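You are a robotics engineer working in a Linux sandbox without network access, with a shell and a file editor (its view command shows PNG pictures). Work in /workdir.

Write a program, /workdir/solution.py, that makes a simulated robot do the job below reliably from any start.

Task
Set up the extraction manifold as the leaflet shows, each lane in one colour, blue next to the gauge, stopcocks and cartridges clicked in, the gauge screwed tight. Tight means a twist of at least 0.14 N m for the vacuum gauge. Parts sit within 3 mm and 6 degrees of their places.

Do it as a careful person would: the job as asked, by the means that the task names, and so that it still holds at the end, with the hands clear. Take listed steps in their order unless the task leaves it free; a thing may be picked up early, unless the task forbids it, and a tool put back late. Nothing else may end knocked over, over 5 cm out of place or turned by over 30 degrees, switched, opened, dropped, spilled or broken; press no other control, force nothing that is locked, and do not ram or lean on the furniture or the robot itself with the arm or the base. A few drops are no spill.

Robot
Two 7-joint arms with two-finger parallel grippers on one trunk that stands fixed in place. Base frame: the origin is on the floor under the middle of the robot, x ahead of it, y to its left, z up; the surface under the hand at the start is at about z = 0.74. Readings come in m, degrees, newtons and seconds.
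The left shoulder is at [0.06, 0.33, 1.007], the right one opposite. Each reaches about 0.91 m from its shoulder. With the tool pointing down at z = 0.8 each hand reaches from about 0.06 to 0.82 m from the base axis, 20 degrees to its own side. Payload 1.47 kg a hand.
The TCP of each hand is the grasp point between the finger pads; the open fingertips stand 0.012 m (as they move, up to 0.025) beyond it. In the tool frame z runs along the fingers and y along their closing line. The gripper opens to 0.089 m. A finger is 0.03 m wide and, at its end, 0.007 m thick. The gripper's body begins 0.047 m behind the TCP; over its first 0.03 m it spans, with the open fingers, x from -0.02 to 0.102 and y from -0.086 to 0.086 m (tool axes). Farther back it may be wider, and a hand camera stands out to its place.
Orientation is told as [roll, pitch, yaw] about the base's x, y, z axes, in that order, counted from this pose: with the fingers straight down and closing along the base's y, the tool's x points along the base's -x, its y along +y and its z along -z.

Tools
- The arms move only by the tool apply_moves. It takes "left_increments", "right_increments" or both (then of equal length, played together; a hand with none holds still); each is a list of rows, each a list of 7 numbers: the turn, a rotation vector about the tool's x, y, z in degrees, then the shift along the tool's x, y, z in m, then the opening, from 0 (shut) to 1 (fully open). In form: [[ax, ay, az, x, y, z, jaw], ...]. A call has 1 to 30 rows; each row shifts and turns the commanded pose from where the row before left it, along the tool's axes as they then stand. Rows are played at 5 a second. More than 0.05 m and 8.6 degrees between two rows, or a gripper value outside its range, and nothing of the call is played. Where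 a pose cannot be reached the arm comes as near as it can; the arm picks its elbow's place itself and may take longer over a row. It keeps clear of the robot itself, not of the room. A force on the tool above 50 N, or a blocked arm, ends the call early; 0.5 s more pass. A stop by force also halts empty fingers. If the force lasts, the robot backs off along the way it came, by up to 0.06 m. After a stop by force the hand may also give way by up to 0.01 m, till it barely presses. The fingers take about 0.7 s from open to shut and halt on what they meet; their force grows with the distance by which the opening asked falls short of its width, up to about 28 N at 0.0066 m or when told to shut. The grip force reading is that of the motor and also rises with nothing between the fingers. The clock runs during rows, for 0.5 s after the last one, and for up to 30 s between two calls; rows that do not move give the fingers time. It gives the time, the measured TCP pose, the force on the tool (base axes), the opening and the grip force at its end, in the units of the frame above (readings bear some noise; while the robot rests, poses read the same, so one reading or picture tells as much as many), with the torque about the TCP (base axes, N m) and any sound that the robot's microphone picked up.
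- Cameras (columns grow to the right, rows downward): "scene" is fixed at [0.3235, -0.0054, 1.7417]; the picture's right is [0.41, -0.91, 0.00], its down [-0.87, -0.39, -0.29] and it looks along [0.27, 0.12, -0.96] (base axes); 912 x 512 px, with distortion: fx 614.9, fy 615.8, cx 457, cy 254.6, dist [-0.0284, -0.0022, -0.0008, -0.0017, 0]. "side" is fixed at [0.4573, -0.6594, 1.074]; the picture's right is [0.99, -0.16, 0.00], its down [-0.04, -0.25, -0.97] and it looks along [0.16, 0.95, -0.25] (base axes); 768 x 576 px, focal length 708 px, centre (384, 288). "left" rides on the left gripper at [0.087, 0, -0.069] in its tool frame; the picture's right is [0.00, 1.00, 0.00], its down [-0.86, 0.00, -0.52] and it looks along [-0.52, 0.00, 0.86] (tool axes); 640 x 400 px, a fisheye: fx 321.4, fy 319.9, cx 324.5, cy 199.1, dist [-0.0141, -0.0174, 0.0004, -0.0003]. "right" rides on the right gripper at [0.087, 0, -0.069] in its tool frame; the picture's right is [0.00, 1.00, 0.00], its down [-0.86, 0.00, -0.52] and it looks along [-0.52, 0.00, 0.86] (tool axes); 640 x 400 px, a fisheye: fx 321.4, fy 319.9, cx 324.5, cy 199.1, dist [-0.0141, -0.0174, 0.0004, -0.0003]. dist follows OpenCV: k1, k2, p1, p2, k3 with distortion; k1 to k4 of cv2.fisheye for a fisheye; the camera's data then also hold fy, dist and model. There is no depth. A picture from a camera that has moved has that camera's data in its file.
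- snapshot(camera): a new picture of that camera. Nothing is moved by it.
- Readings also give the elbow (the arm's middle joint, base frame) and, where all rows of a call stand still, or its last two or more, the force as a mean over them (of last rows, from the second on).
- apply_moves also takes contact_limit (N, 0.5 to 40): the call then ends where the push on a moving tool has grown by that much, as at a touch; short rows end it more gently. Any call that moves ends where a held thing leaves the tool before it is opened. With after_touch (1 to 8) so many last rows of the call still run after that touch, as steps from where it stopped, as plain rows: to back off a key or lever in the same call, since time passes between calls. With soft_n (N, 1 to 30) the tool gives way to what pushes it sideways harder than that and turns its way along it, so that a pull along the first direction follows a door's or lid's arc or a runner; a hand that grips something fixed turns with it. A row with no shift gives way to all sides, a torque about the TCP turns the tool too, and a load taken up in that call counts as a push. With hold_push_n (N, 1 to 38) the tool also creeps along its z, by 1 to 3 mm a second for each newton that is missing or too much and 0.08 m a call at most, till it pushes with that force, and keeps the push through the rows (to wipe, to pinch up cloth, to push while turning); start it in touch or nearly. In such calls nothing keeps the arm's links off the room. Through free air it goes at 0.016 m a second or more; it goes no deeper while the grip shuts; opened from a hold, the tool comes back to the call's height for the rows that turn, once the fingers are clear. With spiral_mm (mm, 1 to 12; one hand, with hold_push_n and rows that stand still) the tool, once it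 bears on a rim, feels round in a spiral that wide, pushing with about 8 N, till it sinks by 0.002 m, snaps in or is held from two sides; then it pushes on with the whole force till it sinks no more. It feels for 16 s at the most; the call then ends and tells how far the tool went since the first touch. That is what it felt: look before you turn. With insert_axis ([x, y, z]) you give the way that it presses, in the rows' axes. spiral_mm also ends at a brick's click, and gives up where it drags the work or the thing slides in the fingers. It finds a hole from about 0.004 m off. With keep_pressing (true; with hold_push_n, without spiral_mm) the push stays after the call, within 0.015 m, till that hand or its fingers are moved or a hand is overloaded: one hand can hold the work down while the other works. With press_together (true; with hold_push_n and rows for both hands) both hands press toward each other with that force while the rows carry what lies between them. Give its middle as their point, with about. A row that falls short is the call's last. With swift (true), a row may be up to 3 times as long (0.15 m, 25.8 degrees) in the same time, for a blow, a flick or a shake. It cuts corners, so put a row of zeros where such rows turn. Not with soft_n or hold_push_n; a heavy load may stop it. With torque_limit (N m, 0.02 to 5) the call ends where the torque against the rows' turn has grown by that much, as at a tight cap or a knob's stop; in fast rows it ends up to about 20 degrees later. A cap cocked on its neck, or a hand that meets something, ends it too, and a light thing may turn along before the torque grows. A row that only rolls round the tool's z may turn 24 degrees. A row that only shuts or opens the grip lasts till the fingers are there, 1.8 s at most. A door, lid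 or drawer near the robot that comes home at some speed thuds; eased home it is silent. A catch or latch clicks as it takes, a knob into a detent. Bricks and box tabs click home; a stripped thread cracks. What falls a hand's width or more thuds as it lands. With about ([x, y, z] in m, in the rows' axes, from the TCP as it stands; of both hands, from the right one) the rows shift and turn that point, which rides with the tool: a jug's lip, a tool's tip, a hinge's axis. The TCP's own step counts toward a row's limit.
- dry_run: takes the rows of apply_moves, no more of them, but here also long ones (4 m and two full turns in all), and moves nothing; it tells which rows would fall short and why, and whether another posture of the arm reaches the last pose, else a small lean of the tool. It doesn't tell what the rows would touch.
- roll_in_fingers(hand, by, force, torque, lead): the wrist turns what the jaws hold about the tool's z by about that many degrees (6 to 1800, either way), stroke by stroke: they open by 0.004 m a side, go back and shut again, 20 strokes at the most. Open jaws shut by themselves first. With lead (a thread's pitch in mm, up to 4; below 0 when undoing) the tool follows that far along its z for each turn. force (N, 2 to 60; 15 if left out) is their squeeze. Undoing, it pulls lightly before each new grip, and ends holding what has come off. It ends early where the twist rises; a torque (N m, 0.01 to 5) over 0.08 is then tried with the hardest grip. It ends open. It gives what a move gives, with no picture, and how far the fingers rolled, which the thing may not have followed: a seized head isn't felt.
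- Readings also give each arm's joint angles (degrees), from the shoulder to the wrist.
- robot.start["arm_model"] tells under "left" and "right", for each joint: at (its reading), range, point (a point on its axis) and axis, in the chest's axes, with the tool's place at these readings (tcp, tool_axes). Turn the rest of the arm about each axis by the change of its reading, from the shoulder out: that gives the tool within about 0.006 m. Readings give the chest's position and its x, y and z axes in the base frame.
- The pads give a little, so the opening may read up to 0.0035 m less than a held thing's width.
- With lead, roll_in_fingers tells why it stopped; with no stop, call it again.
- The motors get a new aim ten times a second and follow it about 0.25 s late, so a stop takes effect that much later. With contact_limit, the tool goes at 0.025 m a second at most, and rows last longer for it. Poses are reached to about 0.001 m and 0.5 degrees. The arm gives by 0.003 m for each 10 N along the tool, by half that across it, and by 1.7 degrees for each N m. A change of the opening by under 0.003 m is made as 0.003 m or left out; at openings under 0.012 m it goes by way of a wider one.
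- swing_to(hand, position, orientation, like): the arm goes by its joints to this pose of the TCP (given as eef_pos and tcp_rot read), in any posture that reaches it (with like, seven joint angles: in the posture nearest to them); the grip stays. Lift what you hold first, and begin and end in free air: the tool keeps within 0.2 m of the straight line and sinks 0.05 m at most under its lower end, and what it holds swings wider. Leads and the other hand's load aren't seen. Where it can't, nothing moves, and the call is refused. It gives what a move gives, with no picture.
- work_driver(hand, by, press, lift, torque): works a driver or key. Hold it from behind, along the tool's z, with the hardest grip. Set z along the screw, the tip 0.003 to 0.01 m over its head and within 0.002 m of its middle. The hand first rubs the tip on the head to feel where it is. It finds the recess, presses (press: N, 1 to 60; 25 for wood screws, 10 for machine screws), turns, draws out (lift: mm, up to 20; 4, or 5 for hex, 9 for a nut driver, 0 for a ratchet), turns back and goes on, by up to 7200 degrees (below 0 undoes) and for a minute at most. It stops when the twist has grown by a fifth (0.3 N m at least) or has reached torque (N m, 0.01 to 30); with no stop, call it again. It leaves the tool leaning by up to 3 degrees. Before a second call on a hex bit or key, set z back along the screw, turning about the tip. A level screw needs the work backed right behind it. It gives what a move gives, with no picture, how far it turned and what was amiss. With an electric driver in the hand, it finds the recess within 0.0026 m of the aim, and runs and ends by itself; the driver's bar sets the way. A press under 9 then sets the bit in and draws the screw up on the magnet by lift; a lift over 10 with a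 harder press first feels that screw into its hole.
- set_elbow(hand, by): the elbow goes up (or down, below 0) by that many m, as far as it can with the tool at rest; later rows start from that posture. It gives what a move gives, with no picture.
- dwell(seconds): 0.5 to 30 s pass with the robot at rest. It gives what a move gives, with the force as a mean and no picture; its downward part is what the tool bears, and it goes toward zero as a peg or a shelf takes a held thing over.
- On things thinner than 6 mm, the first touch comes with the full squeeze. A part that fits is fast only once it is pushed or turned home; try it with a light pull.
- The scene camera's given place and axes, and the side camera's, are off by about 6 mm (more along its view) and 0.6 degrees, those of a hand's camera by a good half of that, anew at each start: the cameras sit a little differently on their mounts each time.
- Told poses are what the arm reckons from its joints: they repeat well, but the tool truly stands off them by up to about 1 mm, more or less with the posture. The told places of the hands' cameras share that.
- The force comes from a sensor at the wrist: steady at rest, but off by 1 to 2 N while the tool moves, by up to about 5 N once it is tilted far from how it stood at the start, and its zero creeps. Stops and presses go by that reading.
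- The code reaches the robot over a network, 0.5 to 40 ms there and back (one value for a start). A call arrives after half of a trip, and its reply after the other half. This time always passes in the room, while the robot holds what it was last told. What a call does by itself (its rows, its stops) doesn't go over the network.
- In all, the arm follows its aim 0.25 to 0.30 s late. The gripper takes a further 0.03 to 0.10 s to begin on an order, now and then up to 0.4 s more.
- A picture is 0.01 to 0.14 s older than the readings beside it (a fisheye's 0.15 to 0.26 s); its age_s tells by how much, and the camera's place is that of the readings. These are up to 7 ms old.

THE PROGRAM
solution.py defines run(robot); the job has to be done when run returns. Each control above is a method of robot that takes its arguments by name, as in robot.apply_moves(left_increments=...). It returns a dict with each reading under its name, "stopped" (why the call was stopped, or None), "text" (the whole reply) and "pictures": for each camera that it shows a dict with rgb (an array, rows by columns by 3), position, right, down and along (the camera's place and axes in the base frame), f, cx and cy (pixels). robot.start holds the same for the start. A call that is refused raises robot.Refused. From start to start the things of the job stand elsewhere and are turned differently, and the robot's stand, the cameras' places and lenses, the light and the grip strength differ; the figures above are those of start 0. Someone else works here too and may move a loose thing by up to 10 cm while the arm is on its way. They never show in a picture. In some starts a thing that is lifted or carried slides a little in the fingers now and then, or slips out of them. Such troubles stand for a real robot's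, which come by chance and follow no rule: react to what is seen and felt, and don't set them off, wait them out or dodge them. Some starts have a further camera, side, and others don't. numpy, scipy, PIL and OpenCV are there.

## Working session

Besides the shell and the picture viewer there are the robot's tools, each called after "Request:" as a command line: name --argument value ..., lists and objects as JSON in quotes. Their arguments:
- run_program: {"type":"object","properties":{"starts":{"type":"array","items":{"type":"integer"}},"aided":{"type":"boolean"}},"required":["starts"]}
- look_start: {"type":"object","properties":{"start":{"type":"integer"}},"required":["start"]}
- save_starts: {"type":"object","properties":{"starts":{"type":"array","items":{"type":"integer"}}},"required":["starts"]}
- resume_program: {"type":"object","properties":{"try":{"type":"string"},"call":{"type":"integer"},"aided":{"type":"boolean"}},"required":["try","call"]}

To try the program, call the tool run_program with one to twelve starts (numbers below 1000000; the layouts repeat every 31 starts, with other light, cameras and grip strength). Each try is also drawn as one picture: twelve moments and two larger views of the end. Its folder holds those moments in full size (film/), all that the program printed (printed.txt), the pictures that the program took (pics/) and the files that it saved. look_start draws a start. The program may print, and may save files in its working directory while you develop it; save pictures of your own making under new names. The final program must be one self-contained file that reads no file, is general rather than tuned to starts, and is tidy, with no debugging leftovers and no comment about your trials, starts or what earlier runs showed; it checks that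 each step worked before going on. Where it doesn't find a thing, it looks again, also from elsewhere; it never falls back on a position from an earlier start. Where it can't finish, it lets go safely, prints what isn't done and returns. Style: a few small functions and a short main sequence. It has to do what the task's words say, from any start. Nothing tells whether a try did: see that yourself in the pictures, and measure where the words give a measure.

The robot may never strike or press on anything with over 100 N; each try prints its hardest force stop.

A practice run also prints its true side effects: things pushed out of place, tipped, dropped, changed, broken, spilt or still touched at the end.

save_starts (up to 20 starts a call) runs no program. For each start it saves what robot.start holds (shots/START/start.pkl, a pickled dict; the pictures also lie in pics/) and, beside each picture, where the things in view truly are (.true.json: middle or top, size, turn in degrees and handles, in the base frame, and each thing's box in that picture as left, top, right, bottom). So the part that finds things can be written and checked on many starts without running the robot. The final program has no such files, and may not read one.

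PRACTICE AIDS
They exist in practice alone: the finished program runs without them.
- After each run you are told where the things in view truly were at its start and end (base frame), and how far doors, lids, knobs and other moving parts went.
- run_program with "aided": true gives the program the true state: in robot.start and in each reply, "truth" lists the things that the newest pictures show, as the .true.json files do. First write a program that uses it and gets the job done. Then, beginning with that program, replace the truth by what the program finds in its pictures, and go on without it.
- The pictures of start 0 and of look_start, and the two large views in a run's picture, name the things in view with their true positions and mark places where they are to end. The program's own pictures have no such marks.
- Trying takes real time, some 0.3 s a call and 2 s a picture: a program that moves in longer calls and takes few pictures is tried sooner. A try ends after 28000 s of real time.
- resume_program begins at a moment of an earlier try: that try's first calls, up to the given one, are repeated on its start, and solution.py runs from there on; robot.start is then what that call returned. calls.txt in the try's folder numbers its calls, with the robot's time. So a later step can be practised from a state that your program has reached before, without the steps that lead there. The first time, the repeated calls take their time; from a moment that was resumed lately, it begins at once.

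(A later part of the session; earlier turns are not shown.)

```bash
cd /workdir && cat src/b_vision.py src/c_find.py
```

```text
# ---------------------------------------------------------------- seeing

Match = namedtuple('Match', 'score pose weight')  # how well a drawing fits (up to 1), where, and how much it explains


class View:
    """One picture and the pose of its camera (x to the right, y down, z along the view)."""

    def __init__(self, picture, camera):
        self.picture, self.camera, self.eye, self.layers, self.patches = picture, camera, camera[:3, 3], {}, {}
        rgb = picture['rgb'].astype(np.float32)
        bench = cv2.remap(rgb, self.grid((0.3, -0.45), (50, 90), TABLE, 0.01), None, cv2.INTER_NEAREST)
        lit = bench[bench.min(-1) > 45]
        tint = np.median(lit, 0) if len(lit) else 140
        self.rgb = cv2.GaussianBlur(rgb * 140 / tint, (0, 0), 0.6)  # the bench comes out a neutral grey

    def pixels(self, points):
        pic, k = self.picture, self.picture['dist']
        x, y, z = np.moveaxis((points - self.eye) @ self.camera[:3, :3], -1, 0)
        if pic['model'] == 'fisheye':
            r = np.hypot(x, y) + 1e-9
            t = np.arctan2(r, z)
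            gain = t * np.polyval([*k[3::-1], 1], np.minimum(t, 1.3) ** 2) / r
            u, v = x * gain, y * gain
        else:
            x, y = x / z, y / z
            rr = x * x + y * y
            gain = np.polyval([k[4], k[1], k[0], 1], rr)
            u = x * gain + 2 * k[2] * x * y + k[3] * (rr + 2 * x * x)
            v = y * gain + 2 * k[3] * x * y + k[2] * (rr + 2 * y * y)
        return np.stack([pic['f'] * u + pic['cx'], pic['fy'] * v + pic['cy']], -1)

    def shows(self, points):
        where = self.pixels(points)
        return np.all((where > 5) & (where < np.subtract(self.rgb.shape[1::-1], 5)))

    def onto(self, points, z):
        """Where the rays through these points meet the level z."""
        ray = np.asarray(points) - self.eye
        return self.eye + ray * (z - self.eye[2]) / np.minimum(ray[..., 2:], -0.01)

    def layer(self, name):
        """How much each pixel looks like a paint, from 0 to 1; 'tone' and 'shade' are its brightness."""
        if name not in self.layers:
            top = self.rgb.max(-1)
            if name == 'tone':
                layer = np.log(self.rgb.mean(-1) + 8) / 0.3
            elif name == 'shade':
                layer = np.log(self.rgb.min(-1) + 8) / 10
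            elif name == 'slate':
                blue = cv2.GaussianBlur(self.rgb @ np.float32([-0.7, -0.3, 1]) / (top + 20), (0, 0), 1)
                layer = np.clip((blue - 0.025) / 0.035, 0, 1) * (top > 30)
            elif name == 'paper':
                layer = cv2.GaussianBlur(self.rgb @ np.float32([1, -1, 0]) / (top + 20), (0, 0), 2) > 0.07
            elif name == 'white':  # against the green of the bench it comes out reddish
                red = cv2.GaussianBlur(self.rgb @ np.float32([1, -1, 0]) / (top + 20), (0, 0), 0.7)
                layer = np.clip(np.minimum(red - 0.02, 0.22 - red) / 0.04, 0, 1)
                layer = cv2.morphologyEx(layer, cv2.MORPH_CLOSE, np.ones((9, 9)))
            else:
                hue, strength = HUES[name]
                off = np.abs(wrap(cv2.cvtColor(self.rgb, cv2.COLOR_RGB2HSV)[..., 0] - hue))
                saturation = (top - self.rgb.min(-1)) / (top + 20) / strength
                layer = np.clip((saturation - 0.3) / 0.35, 0, 1) * np.clip(((40 if name == 'green' else 22) - off) / 8, 0, 1)
            self.layers[name] = layer.astype(np.float32)
        return self.layers[name]

    def erase(self, name, solids):
        """Takes solids that are accounted for out of a layer."""
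        for _, points in solids:
            outline = cv2.convexHull(np.int32(self.pixels(points)))
            cv2.fillConvexPoly(self.layer(name), outline, 0)
            cv2.polylines(self.layer(name), [outline], True, 0, 3)
        self.patches.pop(name, None)

    def grid(self, corner, size, z, step):
        """The pixels of a grid on the level z, whose columns run along x and rows along y."""
        x, y = np.meshgrid(corner[0] + step * np.arange(size[0]), corner[1] + step * np.arange(size[1]))
        return self.pixels(np.stack([x, y, np.full_like(x, z)], -1)).astype(np.float32)

    def from_above(self, names, *grid):
        where = self.grid(*grid)
        return [cv2.remap(self.layer(name), where, None, cv2.INTER_LINEAR) for name in names]

    def bench(self):
        return self.grid(CORNER, (560, 840), TRAY_TOP, 1.5 * MM)

    def spots(self, colour, z, least=20, most=1700):
        """The middles of the patches of a colour (of so many mm²), taken to lie on the level z."""
        if colour not in self.patches:
            mask = cv2.remap(self.layer(colour), self.bench, None, cv2.INTER_LINEAR) > 0.3
            _, _, stats, middles = cv2.connectedComponentsWithStats(mask.astype(np.uint8))
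            self.patches[colour] = sorted(zip(1.5 ** 2 * stats[1:, 4], map(tuple, CORNER + 1.5 * MM * middles[1:])))
        return [self.onto([*m, TRAY_TOP], z) for area, m in self.patches[colour][::-1] if least < area < most]


def edges(image):
    return np.tanh((cv2.GaussianBlur(image, (0, 0), 1) - cv2.GaussianBlur(image, (0, 0), 4)) / 0.15)


def summit(values):
    """Where a parabola through three values has its top, counted from the middle one."""
    a, b, c = values
    return np.clip(0.5 * (a - c) / min(a - 2 * b + c, -1e-9), -1, 1)


def match(view, solids, T, reach, step, floor=0.0):
    """Slides a drawing of the solids, cut off at the floor, over the picture to where it fits best."""
    placed = [(paint, np.maximum(points, [-9, -9, floor])) for paint, points in moved(T, solids) if paint]
    placed.sort(key=lambda solid: -norm(solid[1].mean(0) - view.eye))
    z = np.mean([points[:, 2].mean() for _, points in placed])
    outlines = [(paint, view.onto(points, z)[:, :2]) for paint, points in placed]
    extent = np.vstack([outline for _, outline in outlines])
    corner = extent.min(0) - 8 * step
    size = np.minimum(np.ptp(extent, axis=0) / step + 17, 600).astype(int)
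    names = sorted({'tone' if paint in TONES else 'shade' if paint in SHADES else paint for paint, _ in placed})
    pad = int(reach / step) + 1
    fit, full = 0, 1e-9
    for name, patch in zip(names, view.from_above(names, corner - pad * step, size + 2 * pad, z, step)):
        drawing = np.zeros(size[::-1], np.float32)
        for paint, outline in outlines:
            value = {'tone': TONES, 'shade': SHADES}.get(name, {name: 1}).get(paint, 0)
            cv2.fillConvexPoly(drawing, cv2.convexHull(np.int32((outline - corner) / step * 16)), value, cv2.LINE_8, 4)
        drawing, weight = edges(drawing), 0.4 if name == 'tone' else 1
        fit = fit + weight * cv2.matchTemplate(edges(patch), drawing, cv2.TM_CCORR)
        full += weight * np.sum(drawing ** 2)
    row, col = np.add(np.unravel_index(fit[1:-1, 1:-1].argmax(), (2 * pad - 1,) * 2), 1)
    slide = np.array([col + summit(fit[row, col - 1:col + 2]), row + summit(fit[row - 1:row + 2, col])]) - pad
    weight = fit[row, col] / np.sqrt(full) * step / (view.eye[2] - z)
    return Match(fit[row, col] / full, pose([*slide * step, 0]) @ T, weight)


def best(matches):
    return max(matches, key=lambda m: m.score, default=Match(0, None, 0))


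def swivel(view, solids, T, degrees, step, floor=0.0):
    """Improves a pose by turning it about the vertical, in steps that are halved from the given one."""
    found = match(view, solids, T, 5 * step, step, floor)
    for angle in degrees / np.array([1, 2, 4, 8]):
        middle = pose(carry(found.pose, np.vstack([points for _, points in solids]).mean(0)))
        tries = middle @ turn('z', [-angle, angle]) @ inv(middle) @ found.pose
        found = best([found] + [match(view, solids, T, 3 * step, step, floor) for T in tries])
    return found


def sightings(view, marks, T, reach):
    """For each mark that is clearly seen: its middle on the thing, and its ray in the camera's frame."""
    seen = []
    for mark in marks:
        rough = match(view, mark, T, reach, 0.7 * MM)
        found = match(view, mark, rough.pose, 1.5 * MM, 0.4 * MM)
        middle = np.mean([points.mean(0) for _, points in mark], 0)
        if max(rough.score, found.score) > (0.3 if mark[0][0] == 'dark' else 0.4) and view.shows(carry(found.pose, middle)):
            ray = carry(inv(view.camera) @ found.pose, middle)
            seen.append((view, middle, ray / norm(ray)))
    return seen


def adjust(seen, T, height_doubt=0.5 * MM, mount_doubt=1e-4):
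    """Fits a level thing's pose, and a correction of the camera's mount, to sightings of its marks.

    Returns both, and how many sightings agree with them."""
    def unpack(x):
        return (shift(*x[:3]) @ T @ turn('z', x[3]),
                pose(x[4:7] * MM, Rotation.from_rotvec(x[7:], degrees=True).as_matrix()))

    def misses(x):
        thing, mount = unpack(x)
        points = [carry(inv(view.camera @ mount) @ thing, middle) for view, middle, _ in seen]
        return np.reshape([p / norm(p) - ray for p, (_, _, ray) in zip(points, seen)], (-1, 3)) / 0.002

    doubts = np.array([30, 30, height_doubt / MM, 10, *np.multiply([3, 3, 5, 0.4, 0.4, 0.4], mount_doubt)])
    x = least_squares(lambda x: np.r_[misses(x * doubts).ravel(), x], np.zeros(10), loss='soft_l1').x * doubts
    return *unpack(x), int(np.sum(norm(misses(x), axis=-1) < 6))


# ---------------------------------------------------------------- finding things

def find_by_lanes(view, solids, step):
    """A thing with the four coloured lanes, guessed from each pair of patches that lie the right distance apart."""
    spots = {colour: view.spots(colour, TABLE + max(p[:, 2].mean() for paint, p in solids if paint == colour)) for colour in LANES}
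    guesses = []
    for a, b in itertools.combinations(LANES, 2):
        for p, q in itertools.product(spots[a], spots[b]):
            if abs(apart(p, q) / MM - LANES[a] + LANES[b]) < 6:
                guesses.append(flat(*p[:2], TABLE, bearing(p - q)) @ shift(-LANES[a]))
    found = best(match(view, solids, T, 4 * step, step) for T in guesses)
    return swivel(view, solids, found.pose, 3, step) if guesses else found


def find_by_brass(view, solids, step):
    """The tank, guessed from each brass-coloured patch."""
    guesses = [match(view, solids, flat(*p[:2], TABLE, yaw) @ shift(-127), 6 * step, step)
               for p in view.spots('yellow', TABLE + 0.07, 250, 6000) for yaw in range(0, 360, 10)]
    return best(swivel(view, solids, m.pose, 4, step) for m in sorted(guesses, key=lambda m: -m.score)[:4])


def find_tray(view, step):
    mask = cv2.remap(view.layer('slate'), view.bench, None, cv2.INTER_LINEAR) > 0.5
    mask = cv2.morphologyEx(mask.astype(np.uint8), cv2.MORPH_OPEN, np.ones((5, 5)))
    solids, guesses = shape('tray'), []
    for outline in cv2.findContours(mask, cv2.RETR_EXTERNAL, cv2.CHAIN_APPROX_SIMPLE)[0]:
        middle, (a, b), yaw = cv2.minAreaRect(outline)
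        if a * b > 4500:
            T = flat(*CORNER + np.multiply(middle, 1.5 * MM), TABLE, yaw + 90 * (b > a))
            guesses.append(swivel(view, solids, match(view, solids, T, 0.03, step).pose, 4, step))
    return best(guesses)


def find_backdrop(view, things):
    """A cautious relief of whatever large thing stands at the back of the bench, such as the leaflet."""
    for thing in things:
        view.erase('paper', moved(thing.pose, thing.solids))
    mask = view.from_above(['paper'], CORNER, Relief.SIZE, TABLE, Relief.CELL)[0] > 0.5
    mask = cv2.morphologyEx(mask.astype(np.uint8), cv2.MORPH_CLOSE, np.ones((7, 7)))
    mask = cv2.morphologyEx(mask, cv2.MORPH_OPEN, np.ones((25, 25)))
    mask[:, :int(0.4 / Relief.CELL)] = 0
    mask = cv2.morphologyEx(mask, cv2.MORPH_CLOSE, np.ones((61, 61)))
    return TABLE - 0.004 + np.minimum(2.4 * Relief.CELL * np.cumsum(mask, 1, np.float32), 0.35)


def level_under(point, supports):
    """The height of the surface below a point: the bench, or the top of one of the supports."""
    for support in supports:
        slab = support.solids[0][1]
        if np.all(np.abs(carry(inv(support.pose), point)[:2]) < slab[:, :2].max(0)):
            return support.pose[2, 3] + slab[:, 2].max()
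    return TABLE


def laid(kind, floor):
    """The pose of a part that lies along x."""
    return pose([0, 0, floor + KINDS[kind].width / 2 * MM]) @ turn('y', 88 if kind == 'cartridge' else 90)


def stances(kind, floor):
    """The ways in which a part may rest on a level, as poses over the origin, and how likely each is."""
    odds = (0.85 if floor == TRAY_TOP else 1) * (0.9 if kind == 'tube' else 1)
    ways = [(turn('z', yaw) @ laid(kind, floor), odds) for yaw in range(0, 360, 30)]
    if floor == TRAY_TOP:
        ways.append((pose([0, 0, TABLE + KINDS[kind].stowed * MM]), 1))  # in a hole
    if kind != 'stopcock':
        ways.append((pose([0, 0, floor + 6 * MM * (kind == 'cartridge')]), 0.96 if kind == 'tube' else 0.9))  # on its end
    return ways


def find_part(view, colour, kinds, spot, supports, step):
    """The part and the stance that explain a coloured patch best."""
    around = 0.025 * np.array([[0, 0, 0], [1, 0, 0], [-1, 0, 0], [0, 1, 0], [0, -1, 0]])
    floors = {round(level_under(view.onto(spot, z) + d, supports), 3) for z in (0.75, 0.8, 0.86) for d in around}
    guesses = []
    for kind, floor in itertools.product(kinds, floors):
        for stance, odds in stances(kind, floor):
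            part = Thing(kind, colour, stance)
            T = pose(view.onto(spot, part.middle[2]) - part.middle) @ stance
            if abs(level_under(T[:3, 3], supports) - floor) < 0.03:
                part.score, part.pose, weight = match(view, part.solids, T, 10 * MM, 1.5 * step, floor)
                if abs(level_under(part.at(KINDS[kind].top / 2), supports) - floor) < 0.002:
                    guesses.append((weight * odds, part, floor, odds))
    guesses.sort(key=lambda guess: -guess[0])
    finer = []
    for _, part, floor, odds in [g for kind in kinds for g in [g for g in guesses if g[1].kind == kind][:4]]:
        found = (swivel(view, part.solids, part.pose, 10, step, floor) if part.lying
                 else match(view, part.solids, part.pose, 3 * step, step, floor))
        finer.append((found.weight * odds, replace(part, pose=found.pose, score=found.score * odds)))
    return max(finer, key=lambda guess: guess[0], default=(0, Thing('tube')))[1]


def shaded(solids):
    return [('body', points) for _, points in solids]


def find_handle(view, stopcock, under=(), floor=0.0):
    """Where a stopcock's handle points. If it stands, brightness tells that best: colour fades next to the white."""
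    def weight(twist):
        solids = moved(stopcock.pose, replace(stopcock, twist=twist).solids + list(under))
        if not stopcock.lying:
            (_, knob), (_, lever) = moved(stopcock.pose @ turn('z', twist), HANDLE)
            solids = shaded(s for s in solids if s[0] in LANES) + [('flank', knob), ('flank', lever), ('lit', lever[1::2])]
        return match(view, solids, np.eye(4), 1.2 * MM, 0.3 * MM, floor).weight

    if stopcock.lying:
        return max((80, 180, 280), key=weight)
    weights = [weight(twist) for twist in range(0, 360, 10)]
    k = np.argmax(weights)
    return 10 * (k + summit(np.roll(weights, 1 - k)[:3]))


def find_parts(view, wanted, spots, supports, step):
    """The small parts at coloured spots. Each one found is taken out of the picture, so that those it touches show."""
    parts = []
    for colour, kinds in wanted.items():
        tried = []
        while fresh := [p for p in spots(colour) if all(apart(p, q) > 3 * MM for q in tried)]:
            tried.append(fresh[0])
            part = find_part(view, colour, kinds, fresh[0], supports, step)
            if part.score > 0.4:
                if part.kind == 'stopcock' and step < MM:
                    floor = level_under(part.middle, supports)
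                    part.twist = find_handle(view, part, floor=floor)
                    score, part.pose, _ = match(view, part.solids, part.pose, 1.2 * MM, 0.3 * MM, floor)
                    part.score = max(part.score, score)
                parts.append(part)
                view.erase(colour, moved(part.pose, part.solids))
    return parts
```

```bash
cd /workdir && cat src/f_bench.py; cat dev/build.py; cat dev/a12.py; cat dev/x_drop.py; cat dev/fake.py; ls dev
```

```text
# ---------------------------------------------------------------- what is known of the bench

def seat(kind, colour=None):
    """Where a thing belongs, in the tank's frame."""
    return shift(137 if kind == 'gauge' else LANES.get(colour, 0), 0, KINDS[kind].seat)


def seated(kind, colour=None):
    return moved(seat(kind, colour), shape(kind, colour))


def lanes_of(kind):
    return [(ring if kind == 'rack' else port)(colour) for colour in LANES]


class Bench:
    def __init__(self, robot):
        self.robot, self.left, self.right = robot, Arm(robot, 'left'), Arm(robot, 'right')
        self.tank = self.tray = self.scene = None
        self.loose, self.fitted = [], []  # the poses of fitted things are in the tank's frame
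        self.backdrop = np.full(Relief.SIZE[::-1], TABLE - 0.004, np.float32)
        self.scene_error, self.tray_drawn = np.zeros(3), np.zeros(3)
        self.fumbled = None  # the name of the thing that the last grip did not get

    def has(self, kind, colour=None):
        return any((thing.kind, thing.colour) == (kind, colour) for thing in self.fitted)

    def known(self, kind, colour=None):
        return max((t for t in self.loose if (t.kind, t.colour) == (kind, colour)), key=lambda t: t.score, default=None)

    def manifold(self):
        return [self.tank] + [replace(t, pose=self.tank.pose @ t.pose) for t in self.fitted] if self.tank else []

    def supports(self):
        return [self.tray] + [t for t in self.manifold() if t.kind == 'lid']

    def relief(self, without=()):
        things = [t for t in (self.tray, *self.loose) if t and t not in without]
        return Relief(self.backdrop, things + ([] if self.tank in without else self.manifold()))

    def stack(self, colour):
        """The solids that show in one lane of the manifold, in the tank's frame."""
        base, kinds = ('lid', PARTS[1:]) if self.has('lid') else ('rack', PARTS[:1])
        solids = moved(seat(base), (port if base == 'lid' else ring)(colour))
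        return solids + [solid for kind in kinds if self.has(kind, colour) for solid in seated(kind, colour)]

    def marks(self, kind):
        """The marks by which the seat for a kind of thing is measured."""
        if not self.has('rack'):
            return [[foot] for foot in FEET] + [BRASS]
        if kind in PARTS:
            return [self.stack(colour) for colour in LANES if not self.has(kind, colour)]
        return [self.stack(colour) for colour in LANES] + [BRASS] * 2

    def hands(self, first):
        """The arms whose cameras have been measured, the given one first."""
        return sorted((arm for arm in (self.left, self.right) if arm.mount is not CAMERA), key=lambda arm: arm is not first)

    def park(self, arm):
        goal = aimed([0.33, 0.66 * arm.side, 1.0], 0)
        if apart(arm.tool[:3, 3], goal[:3, 3]) > 0.02:
            travel(arm, goal, self.relief())

    def use(self, arm):
        self.park(self.right if arm is self.left else self.left)
        return arm

    def survey(self):
        """Parks the arms and finds everything anew, roughly, in the scene picture."""
        self.park(self.left)
        self.park(self.right)
        picture = self.robot.snapshot(camera='scene')['pictures']['scene']
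        axes = np.array([picture['right'], picture['down'], picture['along']]).T
        view = self.scene = View(picture, pose(picture['position'] - self.scene_error, axes))
        tank, tray = self.spot(view, 'tank'), find_tray(view, 2 * MM)
        if min(tank.score, tray.score) < 0.25:
            raise Trouble('the tank or the tray is not to be seen')
        self.tank, self.tray, self.loose = Thing('tank', None, tank.pose), Thing('tray', None, tray.pose), []
        for kind in ('rack', 'lid', 'gauge'):
            if not self.has(kind) and kind not in [arm.load.kind for arm in (self.left, self.right) if arm.load]:
                found = self.spot(view, kind)
                self.loose += [Thing(kind, None, found.pose, found.score)] * int(found.score > 0.4)
        self.backdrop = find_backdrop(view, [self.tray, *self.loose, *self.manifold()])
        self.observe(view, self.tray.middle, 0.36, 1.2 * MM)
        log('survey', *[f'{t}@{t.middle.round(3)}' for t in self.loose], f'tank {tank.score:.2f} tray {tray.score:.2f}', check=self.tank)  #dev

    def spot(self, view, kind, step=1.5 * MM):
        """Finds one of the large things in the scene picture."""
        if kind == 'gauge':
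            for level, reach in ((TRAY_TOP, 0.13), (TABLE, 0.25)):
                found = match(view, shape(kind), pose([*self.tray.pose[:2, 3], level]), reach, step)
                found = match(view, shape(kind), found.pose, 3 * MM, step)
                if found.score > 0.4 and abs(level_under(found.pose[:3, 3], [self.tray]) - level) < MM:
                    break
            return found
        if kind != 'tank':
            return find_by_lanes(view, shape(kind), step)
        if not self.has('rack'):
            return find_by_brass(view, BRASS + FEET, step)
        plate = seated('lid' if self.has('lid') else 'rack')[1]
        solids = [plate, *sum(map(self.stack, LANES), []), *(seated('gauge') if self.has('gauge') else BRASS)]
        return best([find_by_lanes(view, solids, step), swivel(view, solids, self.tank.pose, 3, step)]
                    + [find_by_brass(view, solids, step) for _ in range(not self.has('lid'))])

    def observe(self, view, centre, radius, step=0.7 * MM):
        """Updates the tray and the small parts near a place from a picture. Returns the parts seen."""
        tray = swivel(view, self.tray.solids, self.tray.pose, 2, 1.5 * MM)
        if tray.score > 0.35:
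            self.tray.pose = tray.pose
        for thing in self.manifold() + [t for t in self.loose if t.kind not in PARTS]:
            for colour in LANES:
                view.erase(colour, [solid for solid in moved(thing.pose, thing.solids) if solid[0] == colour])
        largest = 6000 if level_under(centre, self.supports()) > 0.8 else 1700  # on the lid a part is close to the camera
        backdrop, centre = Relief(self.backdrop, []), view.onto(centre, TRAY_TOP + 0.01)

        def spots(colour):
            return [p for p in view.spots(colour, centre[2], most=largest) if apart(p, centre) < radius and backdrop.above(p) > -0.03]

        wanted = {colour: [kind for kind in PARTS if not self.has(kind, colour)] for colour in LANES}
        seen = find_parts(view, wanted, spots, self.supports(), step)
        for part in seen:
            part.score *= 1 if step < MM else 0.5
        self.loose = [old for old in self.loose if not any(same_patch(view, old, new) for new in seen)] + seen
        return seen

    def look_at(self, arm, point, ahead=0, height=90, headings=np.arange(0, 360, 15), costs=0, then=None):
        """Takes a picture with the point so many mm ahead of the tool toward the camera, and below it."""
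        relief = self.relief()
        heading, tilt = grid(headings, [-20, -10, 0, 10, 20, 30, 40])
        tools = relief.lifted(aimed(point, heading, tilt) @ shift(-ahead, 0, -height), arm.points)
        cost = posture(arm.side, tools)[1] + detour(arm, tools, then) + np.abs(tilt) / 7 + np.resize(costs, len(tools))
        cost += 20 * norm(tools[:, :3, 3] - point, axis=-1) + 4 * relief.hides(point + [0, 0, 0.01], tools)
        travel(arm, tools[np.argmin(cost)], relief)
        return arm.look()

    def calibrate(self, arm, T):
        """Measures how the hand's camera sits, from three sides of the rack. Returns the rack's pose."""
        centre = carry(T, [0, 0, 0.04])
        outward = bearing(centre - shoulder(arm.side))
        views = [self.look_at(arm, centre, 0, 115, outward + angle + np.array([-15, 0, 15])) for angle in (-100, 0, 100)]
        mount = np.eye(4)
        for reach in (0.025, 0.005):
            seen = [s for view in views for s in sightings(View(view.picture, view.camera @ mount), lanes_of('rack'), T, reach)]
            T, change, agreeing = adjust(seen, T, 0.2 * MM, 1)
            mount = mount @ change
            log('calibrate', arm.name, agreeing, len(seen), mount[:3, 3] / MM, Rotation.from_matrix(mount[:3, :3]).as_rotvec(degrees=True), check=('rack', T))  #dev
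        if agreeing < max(8, len(seen) - 1):
            raise Trouble(f'the {arm.name} camera does not see the rack clearly')
        arm.mount = arm.mount @ mount
        return T

    def measure(self, arm, kind=None, then=None):
        """Measures where the manifold stands, by the marks for a kind of thing. Returns the picture."""
        marks = self.marks(kind)
        for _ in range(3):
            T = self.tank.pose
            middle = np.mean([points.mean(0) for mark in marks for _, points in mark], 0)
            point = carry(T, [middle[0] / 2, 0, 0.12 if self.has('lid') else 0.06])
            angles = np.array([-120, -105, -90, -75, -60, 60, 75, 90, 105, 120])
            view = self.look_at(arm, point, 50, 70, bearing(T[:3, 0]) + angles, np.abs(np.abs(angles) - 90) / 10, then)
            seen = sightings(view, marks, T, 0.02)
            T, _, agreeing = adjust(seen, T)
            log('measure', kind, agreeing, len(seen), len(marks), (inv(self.tank.pose) @ T)[:3, 3] / MM, check=('tank', T))  #dev
            if agreeing > min(len(marks) / 2, 2):
                self.tank.pose = flat(*T[:2, 3], TABLE, bearing(T[:3, 0]))
                return view
            self.survey()
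        raise Trouble('the manifold is not to be seen clearly')

    def inspect(self, arm, thing, facing=(-90, 90)):
        """Looks at a thing's seat from a side, and notes whether it is there. Returns the picture and its pose, if so."""
        place = replace(thing, pose=seat(thing.kind, thing.colour))
        self.fitted = [t for t in self.fitted if (t.kind, t.colour) != (thing.kind, thing.colour)]
        bare = self.stack(thing.colour) if thing.colour else []
        self.fitted.append(place)
        angle, side = grid(np.arange(-30, 31, 15), facing)
        top = carry(self.tank.pose, place.at(KINDS[thing.kind].top - 12))
        view = self.look_at(arm, top, 0, 65, bearing(self.tank.pose[:3, 0]) + side + angle, np.abs(angle) / 15)
        paint = shaded if thing.kind == 'stopcock' else list
        there, empty = (match(view, paint(solids), self.tank.pose, 0.012, 0.6 * MM) if solids else Match(0, None, 0)
                        for solids in (bare + seated(thing.kind, thing.colour), bare))
        log('inspect', thing, there.score, there.weight, empty.score, empty.weight, (there.pose - self.tank.pose)[:3, 3] / MM, check=replace(place, pose=there.pose @ place.pose))  #dev
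        if there.score > (0.3 if bare else 0.4) and there.weight > empty.weight:
            self.tank.pose = there.pose
            return view
        self.fitted.pop()

    def sweep(self, arm):
        """Looks over the tray from both its ends, and at each part seen only roughly."""
        for end in (-1, 1):
            point = carry(self.tray.pose, [0.05 * end, 0, 0.04])
            self.observe(self.look_at(arm, point, -10, 150), point, 0.17)
        for part in [t for t in self.loose if t.kind in PARTS and t.score < 0.45]:
            if part in self.loose and self.known(part.kind, part.colour).score < 0.45:
                self.loose.remove(part)
                self.observe(self.look_at(arm, part.middle), part.middle, 0.06)

    def search(self, arm, kind, colour):
        """Looks for a small part from close by: wherever its colour shows, then all over the bench."""
        alike = sorted((t for t in self.loose if t.colour == colour), key=lambda t: t.kind != kind)
        self.loose = [t for t in self.loose if (t.kind, t.colour) != (kind, colour)]
        x, y = grid(np.arange(0.37, 0.9, 0.14), np.arange(-0.5, 0.6, 0.14))
        likely = [self.tray.middle, *self.left.slips, *self.right.slips]
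        everywhere = sorted(np.stack([x, y, 0 * x + TRAY_TOP], -1), key=lambda point: apart(point, likely).min())
        for point in [t.middle for t in alike] + self.scene.spots(colour, TRAY_TOP, 8) + everywhere:
            point[2] = max(point[2], level_under(point, self.supports()))
            hands = [hand for hand in self.hands(arm) if apart(point, shoulder(hand.side)) < 0.8]
            if hands and self.scene.shows(point) and Relief(self.backdrop, []).above(point) > 0:
                seen = self.observe(self.look_at(self.use(hands[0]), point, -10, 130), point, 0.14)
                log('search', point, *[f'{t} {t.score:.2f}' for t in seen if t.colour == colour], check=self.known(kind, colour))  #dev
                if self.known(kind, colour) and self.known(kind, colour).score > 0.5:
                    return

    def find(self, arm, kind, colour):
        """Where a loose thing is. If that isn't known, it is looked for."""
        if not self.known(kind, colour):
            self.survey()
            if kind in PARTS:
                self.search(arm, kind, colour)
        if not self.known(kind, colour):
            raise Trouble(f'{Thing(kind, colour)} is not to be found')
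        return self.known(kind, colour)

    def confirm(self, view, thing):
        """The thing as a close picture shows it, or None if it isn't there."""
        self.loose.remove(thing)
        if thing.kind in PARTS:
            seen = [t for t in self.observe(view, thing.middle, 0.07) if (t.kind, t.colour) == (thing.kind, thing.colour)]
            return max(seen, key=lambda t: t.score, default=None)
        if thing.kind == 'gauge':
            score, T, _ = match(view, thing.solids, match(view, thing.solids, thing.pose, 0.03, MM).pose, 2 * MM, 0.4 * MM)
        else:
            marks = lanes_of(thing.kind)
            T, _, agreeing = adjust(sightings(view, marks, thing.pose, 0.025), thing.pose)
            score, T = (agreeing > 2) * 1.0, flat(*T[:2, 3], TABLE, bearing(T[:3, 0]))
        if score > 0.5:
            self.loose.append(replace(thing, pose=T, score=score))
            return self.loose[-1]


def same_patch(view, old, new):
    """Whether two sightings of one colour lie at the same spot of a picture."""
    return old.colour == new.colour and apart(view.onto(old.middle, new.middle[2]), new.middle) < 0.014
"""build.py [final | exp FILE | resume RUN CALL]"""
import glob,sys,re,pickle,zlib,base64
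src=''.join(open(f).read() for f in sorted(glob.glob('/workdir/src/[a-y]_*.py')))
if 'final' in sys.argv: src=''.join(l for l in src.splitlines(True) if not l.rstrip().endswith('#dev'))
else:
    if 'exp' in sys.argv: src+='\n\n'+open(sys.argv[sys.argv.index('exp')+1]).read()
    src+=open('/workdir/dev/z_log.py').read()
    if 'resume' in sys.argv:
        k=sys.argv.index('resume'); f=glob.glob(f'/workdir/runs/{sys.argv[k+1]}*/state_{sys.argv[k+2]}.pkl')[0]
        src+=f"\nDEV['state']={base64.b64encode(zlib.compress(open(f,'rb').read()))!r}\n"
open('/workdir/solution.py','w').write(src); compile(src,'solution.py','exec'); print(len(src.splitlines()),'lines')
from replay import *
import replay
ims=[]; keep=[]
for run,p in (('029_start76',51),('029_start76',55),('029_start79',63),('029_start80',235)):
    n=callof(run,p)
    cps=sorted(int(f.split('_')[-1][:-4]) for f in glob.glob(folder(run)+'/state_*.pkl')); cp=[c for c in cps if c<n][-1]
    b=state(run,cp); v=shot(run,n); c='blue' if '80' in run else 'green'; x=v.truth[c+' stopcock']
    b.loose=[t for t in b.loose if (t.kind,t.colour)!=('stopcock',c)]
    if p==55:
        for t in [b.tray]+[t for t in b.loose if level_under(t.middle,[b.tray])>TABLE]: t.pose=pose([0.004,-0.033,0])@t.pose
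    b.observe(v,np.array(x['centre']),0.09); t=b.known('stopcock',c); print(run,x['centre'],t.middle,t.twist,t.score,carry(inv(b.tank.pose),t.middle),bearing((inv(b.tank.pose)@t.pose)[:3,2]))
    ims.append(draw(v,b.loose)); keep.append(dict(tank=b.tank.pose,tray=b.tray.pose,loose=[vars(q) for q in b.loose],fitted=[vars(q) for q in b.fitted],backdrop=b.backdrop,c=c,reply=b.robot.start))
pickle.dump(keep,open('hard.pkl','wb'))
mont(ims,2,'/workdir/view/a.png',1.2,list(range(4)))
def drop_plan(robot):
    rng = np.random.default_rng(int(abs(robot.start['left_eef_pos'][0]) * 1e4))
    DEV['drops'] = {(kind, colour): (0, rng.uniform(0.1, 0.7)) for kind, n in (('tube', 2), ('stopcock', 3), ('cartridge', 3)) for colour in rng.permutation(list(LANES))[:n]}
    DEV['drops'].update({(kind, None): (0, rng.uniform(0.1, 0.3)) for kind in ('rack', 'lid')})
job_run = run
def run(robot):
    drop_plan(robot)
    job_run(robot)
from replay import *
import json
class Fake:
    def __init__(s,n): s.start=pickle.load(open(f'/workdir/shots/{n}/start.pkl','rb'))
def truth(n):
    T={}
    for f in sorted(glob.glob(f'/workdir/shots/{n}/pics/*.true.json')):
        T.update({t['name']:t for t in json.load(open(f))['things']})
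    return T
def true_bench(n):
    DEV['file']=open('/tmp/replay.log','w')
    r=Fake(n); b=Bench(r); T=truth(n)
    pic=r.start['pictures']['scene']; v=View(pic,pose(pic['position'],np.array([pic['right'],pic['down'],pic['along']]).T))
    t=T['manifold tank']; b.tank=Thing('tank',None,flat(*t['centre'][:2],TABLE,t['yaw'])@shift(-24))
    t_x=t['centre'][0]
    g=T['vacuum gauge']; b.loose=[Thing('gauge',None,flat(*g['centre'][:2],TRAY_TOP,0),1)]
    yaw=g['yaw']+90
    b.tray=Thing('tray',None,flat(*g['centre'][:2],TABLE,yaw)@shift(85))
    for k,nm in (('rack','tube rack'),('lid','manifold lid')): b.loose.append(Thing(k,None,flat(*T[nm]['centre'][:2],TABLE,T[nm]['yaw']),1))
    for c in LANES:
        for k in PARTS:
            t=T.get(c+' '+NAMES.get(k,k))
            if not t: continue
            if t['tilt']<5: P=flat(*t['centre'][:2],TABLE+KINDS[k].stowed*MM,t['yaw']-90); tw=0 if k=='stopcock' else None
            else: P=flat(*t['centre'][:2],0,t['yaw']-90)@laid(k,TABLE)@shift(z=-MID[k]); tw=80 if k=='stopcock' else None
            if k=='stopcock': P=P@turn('z',tw)@shift(-3.35)@turn('z',-tw)
            b.loose.append(Thing(k,c,P,1,tw))
    b.backdrop=find_backdrop(v,[b.tray,*b.loose,b.tank])
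    b.backdrop[:,:int((t_x+0.07-CORNER[0])/Relief.CELL)]=TABLE-0.004
    for a in (b.left,b.right):
        a.reply=dict(r.start); a.reply[a.name+'_joint angles']=posture(a.side,aimed([0.5,0.1*a.side,0.95],0)[None])[0][0]
    return b
a1.py
a10.py
a11.py
a12.py
a2.py
a3.py
a4.py
a5.py
a6.py
a7.py
a8.py
a9.py
base0.py
base1.py
build.py
cal0.py
cal_left0.npy
cal_right0.npy
calhover.pkl
colstat.py
e1.py
e2.py
e3.py
e4.py
e5.py
e6.py
e7.py
e8.py
ed.py
fake.py
geo.py
hard.pkl
ik2.py
ik3.py
intray.pkl
k1.py
kin.py
lg.sh
lying.pkl
m1.py
m2.py
m3.py
meas.py
meas2.py
meas3.py
measures.pkl
mont.py
mounts008.pkl
mounts2.pkl
onlid.pkl
onlid2.pkl
pics.py
replay.py
rt.py
show.py
state012.py
t1.py
t2.py
t3.py
tab.py
tp.py
u1.py
u10.py
u11.py
u12.py
u13.py
u14.py
u15.py
u16.py
u2.py
u3.py
u4.py
u5.py
u6.py
u7.py
u8.py
u9.py
v1.py
v10.py
v11.py
v12.py
v13.py
v2.py
v3.py
v4.py
v5.py
v6.py
v7.py
v8.py
v9.py
vt.py
w1.py
w10.py
w11.py
w12.py
w2.py
w3.py
w4.py
w5.py
w6.py
w7.py
w8.py
w9.py
x_drop.py
x_nudge.py
x_tray.py
y1.py
y10.py
y11.py
y12.py
y13.py
y14.py
y2.py
y3.py
y4.py
y5.py
y6.py
y7.py
y8.py
y9.py
z_log.py
```

```bash
cd /workdir && cat dev/z_log.py; cat dev/replay.py; cat dev/lg.sh; cat dev/x_nudge.py; cat dev/ed.py; cat dev/a5.py; ls runs | tail -30
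```

```text
# ---- development wrapper
import sys, pickle, time, traceback, os, re
np.set_printoptions(precision=3, suppress=True, linewidth=200)
NAMES = {'tube': 'collection tube', 'rack': 'tube rack', 'lid': 'manifold lid', 'tank': 'manifold tank', 'gauge': 'vacuum gauge'}
MID = {'tube': 34, 'stopcock': 8.5, 'cartridge': 29, 'rack': 38, 'lid': 28, 'gauge': 18, 'tank': 55}
DEV = {'file': None, 'robot': None, 'clock': 0, 'truth': {}, 'n': 0, 'tape': [], 'bench': None, 'pic': 0}

def true_error(thing):
    t = DEV['truth'].get(((thing.colour + ' ') if thing.colour else '') + NAMES.get(thing.kind, thing.kind))
    if not t: return ''
    c = carry(thing.pose, [0.024 * (thing.kind == 'tank'), 0, MID[thing.kind] * MM])
    yaw = wrap(bearing(thing.pose[:3, 0]) + (thing.twist or 0) - t['yaw'] + 90 * (thing.kind == 'stopcock'))
    if thing.kind == 'stopcock' and thing.twist is not None: c = carry(thing.pose @ turn('z', thing.twist), [0.00335, 0, 0.0085])
    show = thing.kind in ('rack', 'lid', 'tank') or thing.kind == 'stopcock' and not thing.lying
    return ' [err %s%s%s]' % (((c - t['centre']) / MM).round(1), ' yaw %.1f' % yaw * show, ' tilt %s' % t['tilt'] * (t['tilt'] not in (0, 90)))

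def log(*words, check=None):
    text = ' '.join('%.3f' % w if isinstance(w, float) else str(w) for w in words).replace('np.float64', '').replace('np.float32', '').replace('array', '')
    text = re.sub(r'stopped in row \d+ \(\w+ hand\): the force on the tool changed[^\[]*', 'TOUCH ', text)
    if isinstance(check, tuple): check = Thing(check[0], None, check[1])
    if isinstance(check, Thing): text += true_error(check)
    print('%5.0f #%d p%d %s' % (DEV['clock'], DEV['n'], DEV['pic'], text), file=DEV['file'], flush=True)

class Taped:
    def __init__(self, robot): self._r, self.start, self.Refused = robot, robot.start, robot.Refused
    def __getattr__(self, name):
        def call(**kw):
            DEV['n'] += 1
            if DEV.get('drops') and name == 'swing_to' and (reply := drop_test(self._r, kw)): DEV['tape'].append((name, kw, reply)); return reply
            try: reply = getattr(self._r, name)(**kw)
            except self.Refused as e:
                DEV['tape'].append((name, kw, str(e))); log('REFUSED', name, e); raise
            DEV['tape'].append((name, kw, reply)); DEV['clock'] = reply.get('clock', DEV['clock'])
            if name == 'snapshot': DEV['pic'] += 1
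            if reply.get('truth'): DEV['truth'].update({t['name']: t for t in reply['truth']})
            if 'hold_push_n' in kw or name == 'roll_in_fingers' or reply.get('stopped') and 'contact_limit' not in kw:
                log('   text:', [l for l in reply['text'].split('\n') if not l.startswith(('left', 'right', 'chest', 'clock'))])
            return reply
        return call

def drop_test(robot, kw):
    arm = getattr(DEV['bench'], kw['hand'])
    key = arm.load and (arm.load.kind, arm.load.colour)
    if key not in DEV['drops'] or 'insert' not in [f.name for f in traceback.extract_stack()]: return
    skip, share = DEV['drops'][key]
    if skip > 0: DEV['drops'][key] = skip - 1, share; return
    del DEV['drops'][key]
    q = arm.read('joint angles'); q = q + share * (np.array(kw['like']) - q)
    spare = Arm(robot, arm.name); spare.swing(q, forward(arm.side, q[None])[0])
    way = (np.array(kw['position']) - spare.tool[:3, 3]) * [1, 1, 0]; d = (spare.tool[:3, :3].T @ (way / norm(way) * (0.03 if arm.load.kind in PARTS else 0.005))).tolist()
    robot.apply_moves(**{arm.name + '_increments': [[0, 0, 0, *d, jaw] for jaw in (0.6 if arm.load.kind == 'gauge' else 0.4,) * 3]}); spare.grip(0); spare.rest(5)
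    log('TEST DROP', arm.load, spare.tool[:3, 3]); return spare.reply

def checkpoint(bench, steps):
    DEV['bench'] = bench
    if DEV.get('state'):
        import zlib, base64
        s = pickle.loads(zlib.decompress(base64.b64decode(DEV.pop('state'))))
        bench.tank, bench.tray = Thing('tank', None, s['tank']), Thing('tray', None, s['tray'])
        bench.loose, bench.fitted = [Thing(**t) for t in s['loose']], [Thing(**{**t, 'pose': seat(t['kind'], t['colour']), 'twist': HANDLES if t['kind'] == 'stopcock' else None}) for t in s['fitted']]
        bench.scene_error, bench.backdrop = s['err'], s['backdrop']
        (bench.left.mount, bench.right.mount), (bench.left.gap, bench.right.gap) = s['mounts'], s['gaps']
        del steps[:len(steps) - s.get('left', 8)]; DEV['n'] = s.get('n', 189); DEV['resumed'] = s
    elif bench.tank and type(bench.robot._r).__name__ != 'Tape':
        b = bench
        pickle.dump(dict(tank=b.tank.pose, tray=b.tray.pose, loose=[vars(t) for t in b.loose], fitted=[vars(t) for t in b.fitted], err=b.scene_error,
                         mounts=(b.left.mount, b.right.mount), gaps=(b.left.gap, b.right.gap), backdrop=b.backdrop, left=len(steps), n=DEV['n']), open(f"state_{DEV['n']}.pkl", 'wb'))
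    log('=====', steps[0][1])
    if len(steps) <= DEV.get('stop', 0): raise SystemError('dev stop')

main_run = run
def run(robot):
    DEV['file'] = open('log.txt', 'w'); t0 = time.process_time()
    try: main_run(Taped(robot))
    except Exception:
        log('CRASH', ' | '.join(f'{f.name}:{f.lineno}' for f in traceback.extract_tb(sys.exc_info()[2])), repr(sys.exc_info()[1])); print('CRASH', repr(sys.exc_info()[1])[:200])
    finally:
        log('END cpu', time.process_time() - t0)
        if type(robot).__name__ != 'Tape': pickle.dump((dict(robot.start), DEV['tape']), open('tape.pkl', 'wb')); pickle.dump(DEV.get('resumed'), open('resumed.pkl', 'wb'))
"""replay(run): runs the sources (or the run's own solution.py) on a recorded tape, as long as the calls stay the same."""
import sys,glob,pickle,os
sys.path.insert(0,'/workdir/dev')
from mont import mont
for f in sorted(glob.glob('/workdir/src/[a-y]_*.py'))+['/workdir/dev/z_log.py']: exec(compile(open(f).read(),f,'exec'))
class End(BaseException): pass
def folder(run): return sorted(glob.glob(f'/workdir/runs/{run}*'),key=len)[0]
class Tape:
    class Refused(Exception): pass
    def __init__(s,run,stop=None,begin=None):
        d=folder(run); s.start,s.tape=pickle.load(open(d+'/tape.pkl','rb')); s.i=0
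        state=pickle.load(open(d+'/resumed.pkl','rb')) if os.path.exists(d+'/resumed.pkl') else None
        s.base=state.get('n',189) if state else 0
        if begin:
            state=pickle.load(open(d+f'/state_{begin}.pkl','rb')); s.i=begin-s.base
            s.start=dict(s.start)
            for n,k,r in s.tape[:s.i]:
                if n!='snapshot' and not isinstance(r,str): s.start=r
            DEV['pic']=sum(n=='snapshot' for n,k,r in s.tape[:s.i])
        if state:
            import zlib,base64; DEV['state']=base64.b64encode(zlib.compress(pickle.dumps(state)))
        s.stop=stop and stop-s.base
    def __getattr__(s,name):
        def call(**kw):
            if s.i>=len(s.tape) or s.i==s.stop: raise End()
            n,k,r=s.tape[s.i]; s.i+=1
            if n!=name: print('DIVERGED at',s.i+s.base,n,name); raise End()
            if isinstance(r,str): raise s.Refused(r)
            return r
        return call
VIEWS=[]; BENCH=[]
_vi=View.__init__
def _init(s,*a): _vi(s,*a); VIEWS.append(s); s.truth=dict(DEV['truth'])
View.__init__=_init
_bi=Bench.__init__
def _binit(s,*a): _bi(s,*a); BENCH.append(s)
Bench.__init__=_binit
def replay(run,stop=None,quiet=True,begin=None):
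    DEV['file']=open('/tmp/replay.log','w') if quiet else sys.stdout; DEV['n']=0
    try: main_run(Taped(Tape(run,stop,begin)))
    except End: return sys.exc_info()[2]
    except Exception: print(traceback.format_exc()[-400:]); return sys.exc_info()[2]
def frame(tb,name):
    out=None
    while tb:
        if tb.tb_frame.f_code.co_name==name: out=tb.tb_frame.f_locals
        tb=tb.tb_next
    return out
def state(run,n):
    """bench at a checkpoint"""
    DEV['file']=open('/tmp/replay.log','w'); t=Taped(Tape(run,None,n)); b=Bench(t); checkpoint(b,job()); return b
def shot(run,n,mounts=None):
    """view of the snapshot that is call n"""
    t=Tape(run); name,k,r=t.tape[n-1-t.base]; cam=k['camera']; pic=r['pictures'][cam]
    if cam=='scene': v=View(pic,pose(pic['position'],np.array([pic['right'],pic['down'],pic['along']]).T))
    else:
        last=sorted(glob.glob(folder(run)+'/state_*.pkl'),key=lambda f:int(f.split('_')[-1][:-4]))
        m=pickle.load(open(last[-1],'rb'))['mounts'][cam=='right'] if last else CAMERA
        a=Arm(t,cam); a.reply=[x for nm,_,x in t.tape[:n-1-t.base] if nm!='snapshot' and not isinstance(x,str)][-1]; v=View(pic,a.tool@m); v.tool=a.tool
    v.truth={x['name']:x for x in r.get('truth',[])}; return v
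def draw(v,things,scale=1):
    im=cv2.resize(v.picture['rgb'][...,::-1],None,fx=scale,fy=scale,interpolation=cv2.INTER_CUBIC)
    for t in things:
        for p,pts in (moved(t.pose,t.solids) if isinstance(t,Thing) else t):
            if p is None: continue
            uv=(v.pixels(pts)+0.5)*scale-0.5
            cv2.polylines(im,[cv2.convexHull(np.int32(uv*16))],True,(255,0,255),1,cv2.LINE_AA,4)
    return im
def crop(v,point,things=(),half=50,scale=4):
    c=np.int32(v.pixels(np.asarray(point,float))); im=draw(v,things,scale); im=cv2.copyMakeBorder(im,*[half*scale]*4,cv2.BORDER_CONSTANT)
    return im[c[1]*scale:(c[1]+2*half)*scale,c[0]*scale:(c[0]+2*half)*scale].copy()
def relief_image(r):
    h=np.uint8(np.clip((r.grown[0]-0.736)/0.15,0,1)**0.5*255); return cv2.applyColorMap(h.T[::-1,::-1].copy(),cv2.COLORMAP_VIRIDIS)
def callof(run,p):
    t=Tape(run); return [i+1+t.base for i,x in enumerate(t.tape) if x[0]=='snapshot'][p-1]
def before(run,n):
    cps=sorted(int(f.split('_')[-1][:-4]) for f in glob.glob(folder(run)+'/state_*.pkl')); return state(run,[c for c in cps if c<n][-1])
#!/bin/bash
# lg.sh RUN [from-regex] [n] [width]
f=$(ls /workdir/runs/$1*/log.txt | head -1)
awk -v pat="${2:-.}" 'go || $0 ~ pat {go=1; print}' $f | grep -v "survey\|descended" | sed -E 's/([0-9]\.[0-9]{3})[0-9]+/\1/g; s/(-?[1-9][0-9]*\.[0-9])[0-9]+/\1/g; s/ +/ /g; s/ None//g; s/\[ /[/g; s/ \]/]/g; s/stopped in row.*measured one/SANK/; s/the //g; s/np.int64//' | cut -c1-${4:-150} | head -${3:-80}
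def run(robot):
    bench = Bench(robot)
    try:
        get_bearings(bench, None, False)
        bench.calibrate(bench.use(bench.right), bench.known('rack').pose); bench.sweep(bench.right); arm = bench.right
        for c in LANES:
            t = bench.known('stopcock', c)
            if t and t.lying:
                for k in range(2):
                    t = bench.confirm(bench.look_at(bench.use(arm), t.middle), t)
                    if not t: log('LOST', c); break
                    relief = bench.relief([t]); tools, widths, gaps, costs = map(np.array, zip(*grasps(t, True)))
                    tr = DEV['truth'][c + ' stopcock']
                    log('STATE', t, t.twist, 'direct', (costs + effort(arm, tools, gaps, relief)).min(), tr['centre'], tr['yaw'], tr['tilt'], bench.tray.pose[:2, 3], check=t)
                    if k == 0: nudge(bench, arm, t)
    except Exception: log('CRASH', traceback.format_exc()[-600:])
import glob
def rep(old,new,count=1):
    hits=[f for f in glob.glob('/workdir/src/*.py')+['/workdir/dev/z_log.py'] if old in open(f).read()]
    assert len(hits)==1,(len(hits),old[:80])
    s=open(hits[0]).read(); assert s.count(old)==count,(s.count(old),old[:80])
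    open(hits[0],'w').write(s.replace(old,new))
def redef(head,new):
    """replaces the function/method that starts with the line `head`"""
    hits=[f for f in glob.glob('/workdir/src/*.py') if '\n'+head in open(f).read()]
    assert len(hits)==1,(len(hits),head)
    L=open(hits[0]).read().split('\n'); i=[k for k,l in enumerate(L) if l.startswith(head)]; assert len(i)==1,head
    i=i[0]; ind=len(head)-len(head.lstrip()); j=i+1
    while j<len(L) and (not L[j].strip() or len(L[j])-len(L[j].lstrip())>ind): j+=1
    while not L[j-1].strip(): j-=1
    if not new:
        while j<len(L) and not L[j].strip(): j+=1
    open(hits[0],'w').write('\n'.join(L[:i]+(new.strip('\n').split('\n') if new else [])+L[j:]))
"""final true misses of the fitted parts, from the tapes"""
import sys; sys.path.insert(0,'/workdir/dev')
from replay import *
for d in sorted(sum([glob.glob(f'/workdir/runs/{p}*') for p in sys.argv[1:]],[])):
    run=os.path.basename(d)
    try: t=Tape(run)
    except Exception: continue
    T={}
    for n,k,r in t.tape:
        if not isinstance(r,str): T.update({x['name']:x for x in r.get('truth',[])})
    if 'manifold lid' not in T: continue
    lid=T['manifold lid']; L=flat(*lid['centre'][:2],TABLE,lid['yaw'])
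    out=[]
    for kind,z in (('stopcock',0.867),('cartridge',0.910)):
        for c in LANES:
            x=T[f'{c} {kind}']; p=carry(inv(L),x['centre'])/MM-[LANES[c],-3.35*(kind=='stopcock'),(z-TABLE)/MM]
            out.append('%4.1f/%d'%(norm(p),x['tilt']) + ('/%d'%wrap(x['yaw']-lid['yaw']) if kind=='stopcock' else '') if norm(p)<20 else ' -- ')
    print(run,*out)
021_start35
021_start44
021_start47
021_start52
022_start34
022_start38
022_start40
022_start41
023_start57
023_start58
023_start59
023_start72
024_start72
025_start72
026_start103
026_start64
026_start67
026_start68
026_start70
026_start84
027_start62
027_start73
027_start74
028_start62
028_start73
028_start74
029_start76
029_start77
029_start79
029_start80
```

```bash
cd /workdir && grep -rh "left the tool" runs/*/printed.txt runs/*/*.txt 2>/dev/null | cut -c1-250 | sort | uniq -c | head -20; cat dev/w5.py; cat dev/tp.py
```

```text
      1    39 #21 p6    text: ['stopped in row 7 (left hand): the held thing left the tool; the commanded pose is now the measured one']
      1   136 #78 p16    text: ['heard: thud', 'stopped (right hand): the held thing left the tool; the commanded pose is now the measured one']
      1   419 #196 p27    text: ['stopped in row 3 (right hand): the held thing left the tool; the commanded pose is now the measured one']
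      1   531 #285 p49 TROUBLE the left arm was stopped on its way: stopped (left hand): the held thing left the tool; the commanded pose is now the measured one
      1  1844 #1077 p231    text: ['stopped (right hand): the held thing left the tool; the commanded pose is now the measured one']
      2 Trouble: the left arm was stopped on its way: stopped (left hand): the held thing left the tool; the commanded pose is now the measured one.
from fake import *
import replay
class Done(Exception): pass
def fake_draw(b,arm,way):
    S=pose(way)
    for t in b.loose:
        if level_under(t.middle,[b.tray])>TABLE: t.pose=S@t.pose
    b.tray.pose=S@b.tray.pose; b.tray_drawn+=way; WORD.append('T%d@%d>'%(norm(way)*1000,bearing(way)))
def fake_pick(b,arm,kind,colour,reserved=()):
    for _ in range(6):
        t=b.known(kind,colour)
        hand,plan,goals=plan_for(b,arm,t,reserved)
        if plan.cost>REGRASP and kind in PARTS and make_room(b,hand,t,reserved): continue
        WORD.append('%s%s%s%.0f'%('('+colour[0]+kind[0]+')' if reserved else '','L' if hand is b.left else '','a' if goals else '',plan.cost))
        if not goals or np.isinf(plan.cost): return True
        held=inv(plan.tool)@t.pose; t.pose=placing(hand,held,plan.width,goals,b.relief([t]))[0]@held; WORD.append('>'); return
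replay.draw_tray=fake_draw; replay.pick=fake_pick
for n in ([int(a) for a in sys.argv[1:]] or range(31)):
    b=true_bench(n); b.loose=[t for t in b.loose if t.kind!='rack']; b.fitted=[Thing('rack',None,seat('rack'))]
    b.left.mount=b.right.mount=CAMERA.copy(); t0=time.time()
    lid=[t for t in b.loose if t.kind=='lid']; cs,rs=zip(*(tank_route(b,m) for m in ([],lid,lid+[t for t in b.loose if t.lying]))); k=np.argmin(np.add(cs,(0,4,12))); route=rs[k]
    if route: b.tank.pose=pose(route[-1])@b.tank.pose
    out=[]
    if k: b.loose=[t for t in b.loose if t.kind!='lid']
    for step,thing in job():
        if step is not fit or thing.kind=='rack': continue
        WORD=[]
        if b.known(thing.kind,thing.colour):
            for _ in range(3):
                if fake_pick(b,b.right if thing.kind!='lid' else b.left,thing.kind,thing.colour): break
            b.loose.remove(b.known(thing.kind,thing.colour))
        out.append(''.join(WORD) or '-'); b.fitted.append(Thing(thing.kind,thing.colour,seat(thing.kind,thing.colour),0,thing.twist))
    print(n,k,*out[:4],'|',*out[4:6],'|',*out[6:10],'|',*out[10:],' %.0fs'%(time.time()-t0),flush=True)
import sys,glob,pickle,numpy as np
np.set_printoptions(precision=4,suppress=True,linewidth=200)
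start,tape=pickle.load(open(glob.glob(f'/workdir/runs/{sys.argv[1]}*/tape.pkl')[0],'rb'))
a,b=int(sys.argv[2]),int(sys.argv[3]); name=sys.argv[4] if len(sys.argv)>4 else None
for i in range(a,min(b,len(tape))+1):
    n,k,r=tape[i-1]
    if isinstance(r,str): print(i,n,'REFUSED',r); continue
    h=k.get('hand') or k.get('camera') or ('left' if 'left_increments' in k else 'right')
    if n=='snapshot': print(i,n,h); continue
    t=[x for x in r.get('truth',[]) if name and x['name']==name]
    print(i,'%.0f'%r['clock'],n[:5],h[0],{x:y for x,y in k.items() if x in('contact_limit','hold_push_n','spiral_mm','soft_n')} or '',np.array(r[h+'_eef_pos']),np.array(r[h+'_tcp_rot']).round(0),'F',np.array(r[h+'_ft_force']),'w',r[h+'_grip_width'],r[h+'_finger_force'],(r['stopped'] or '')[:0 if not r['stopped'] else 15],[l for l in r['text'].split('\n') if 'heard' in l] or '',*[(x['centre'],x['yaw'],x['tilt']) for x in t])
```

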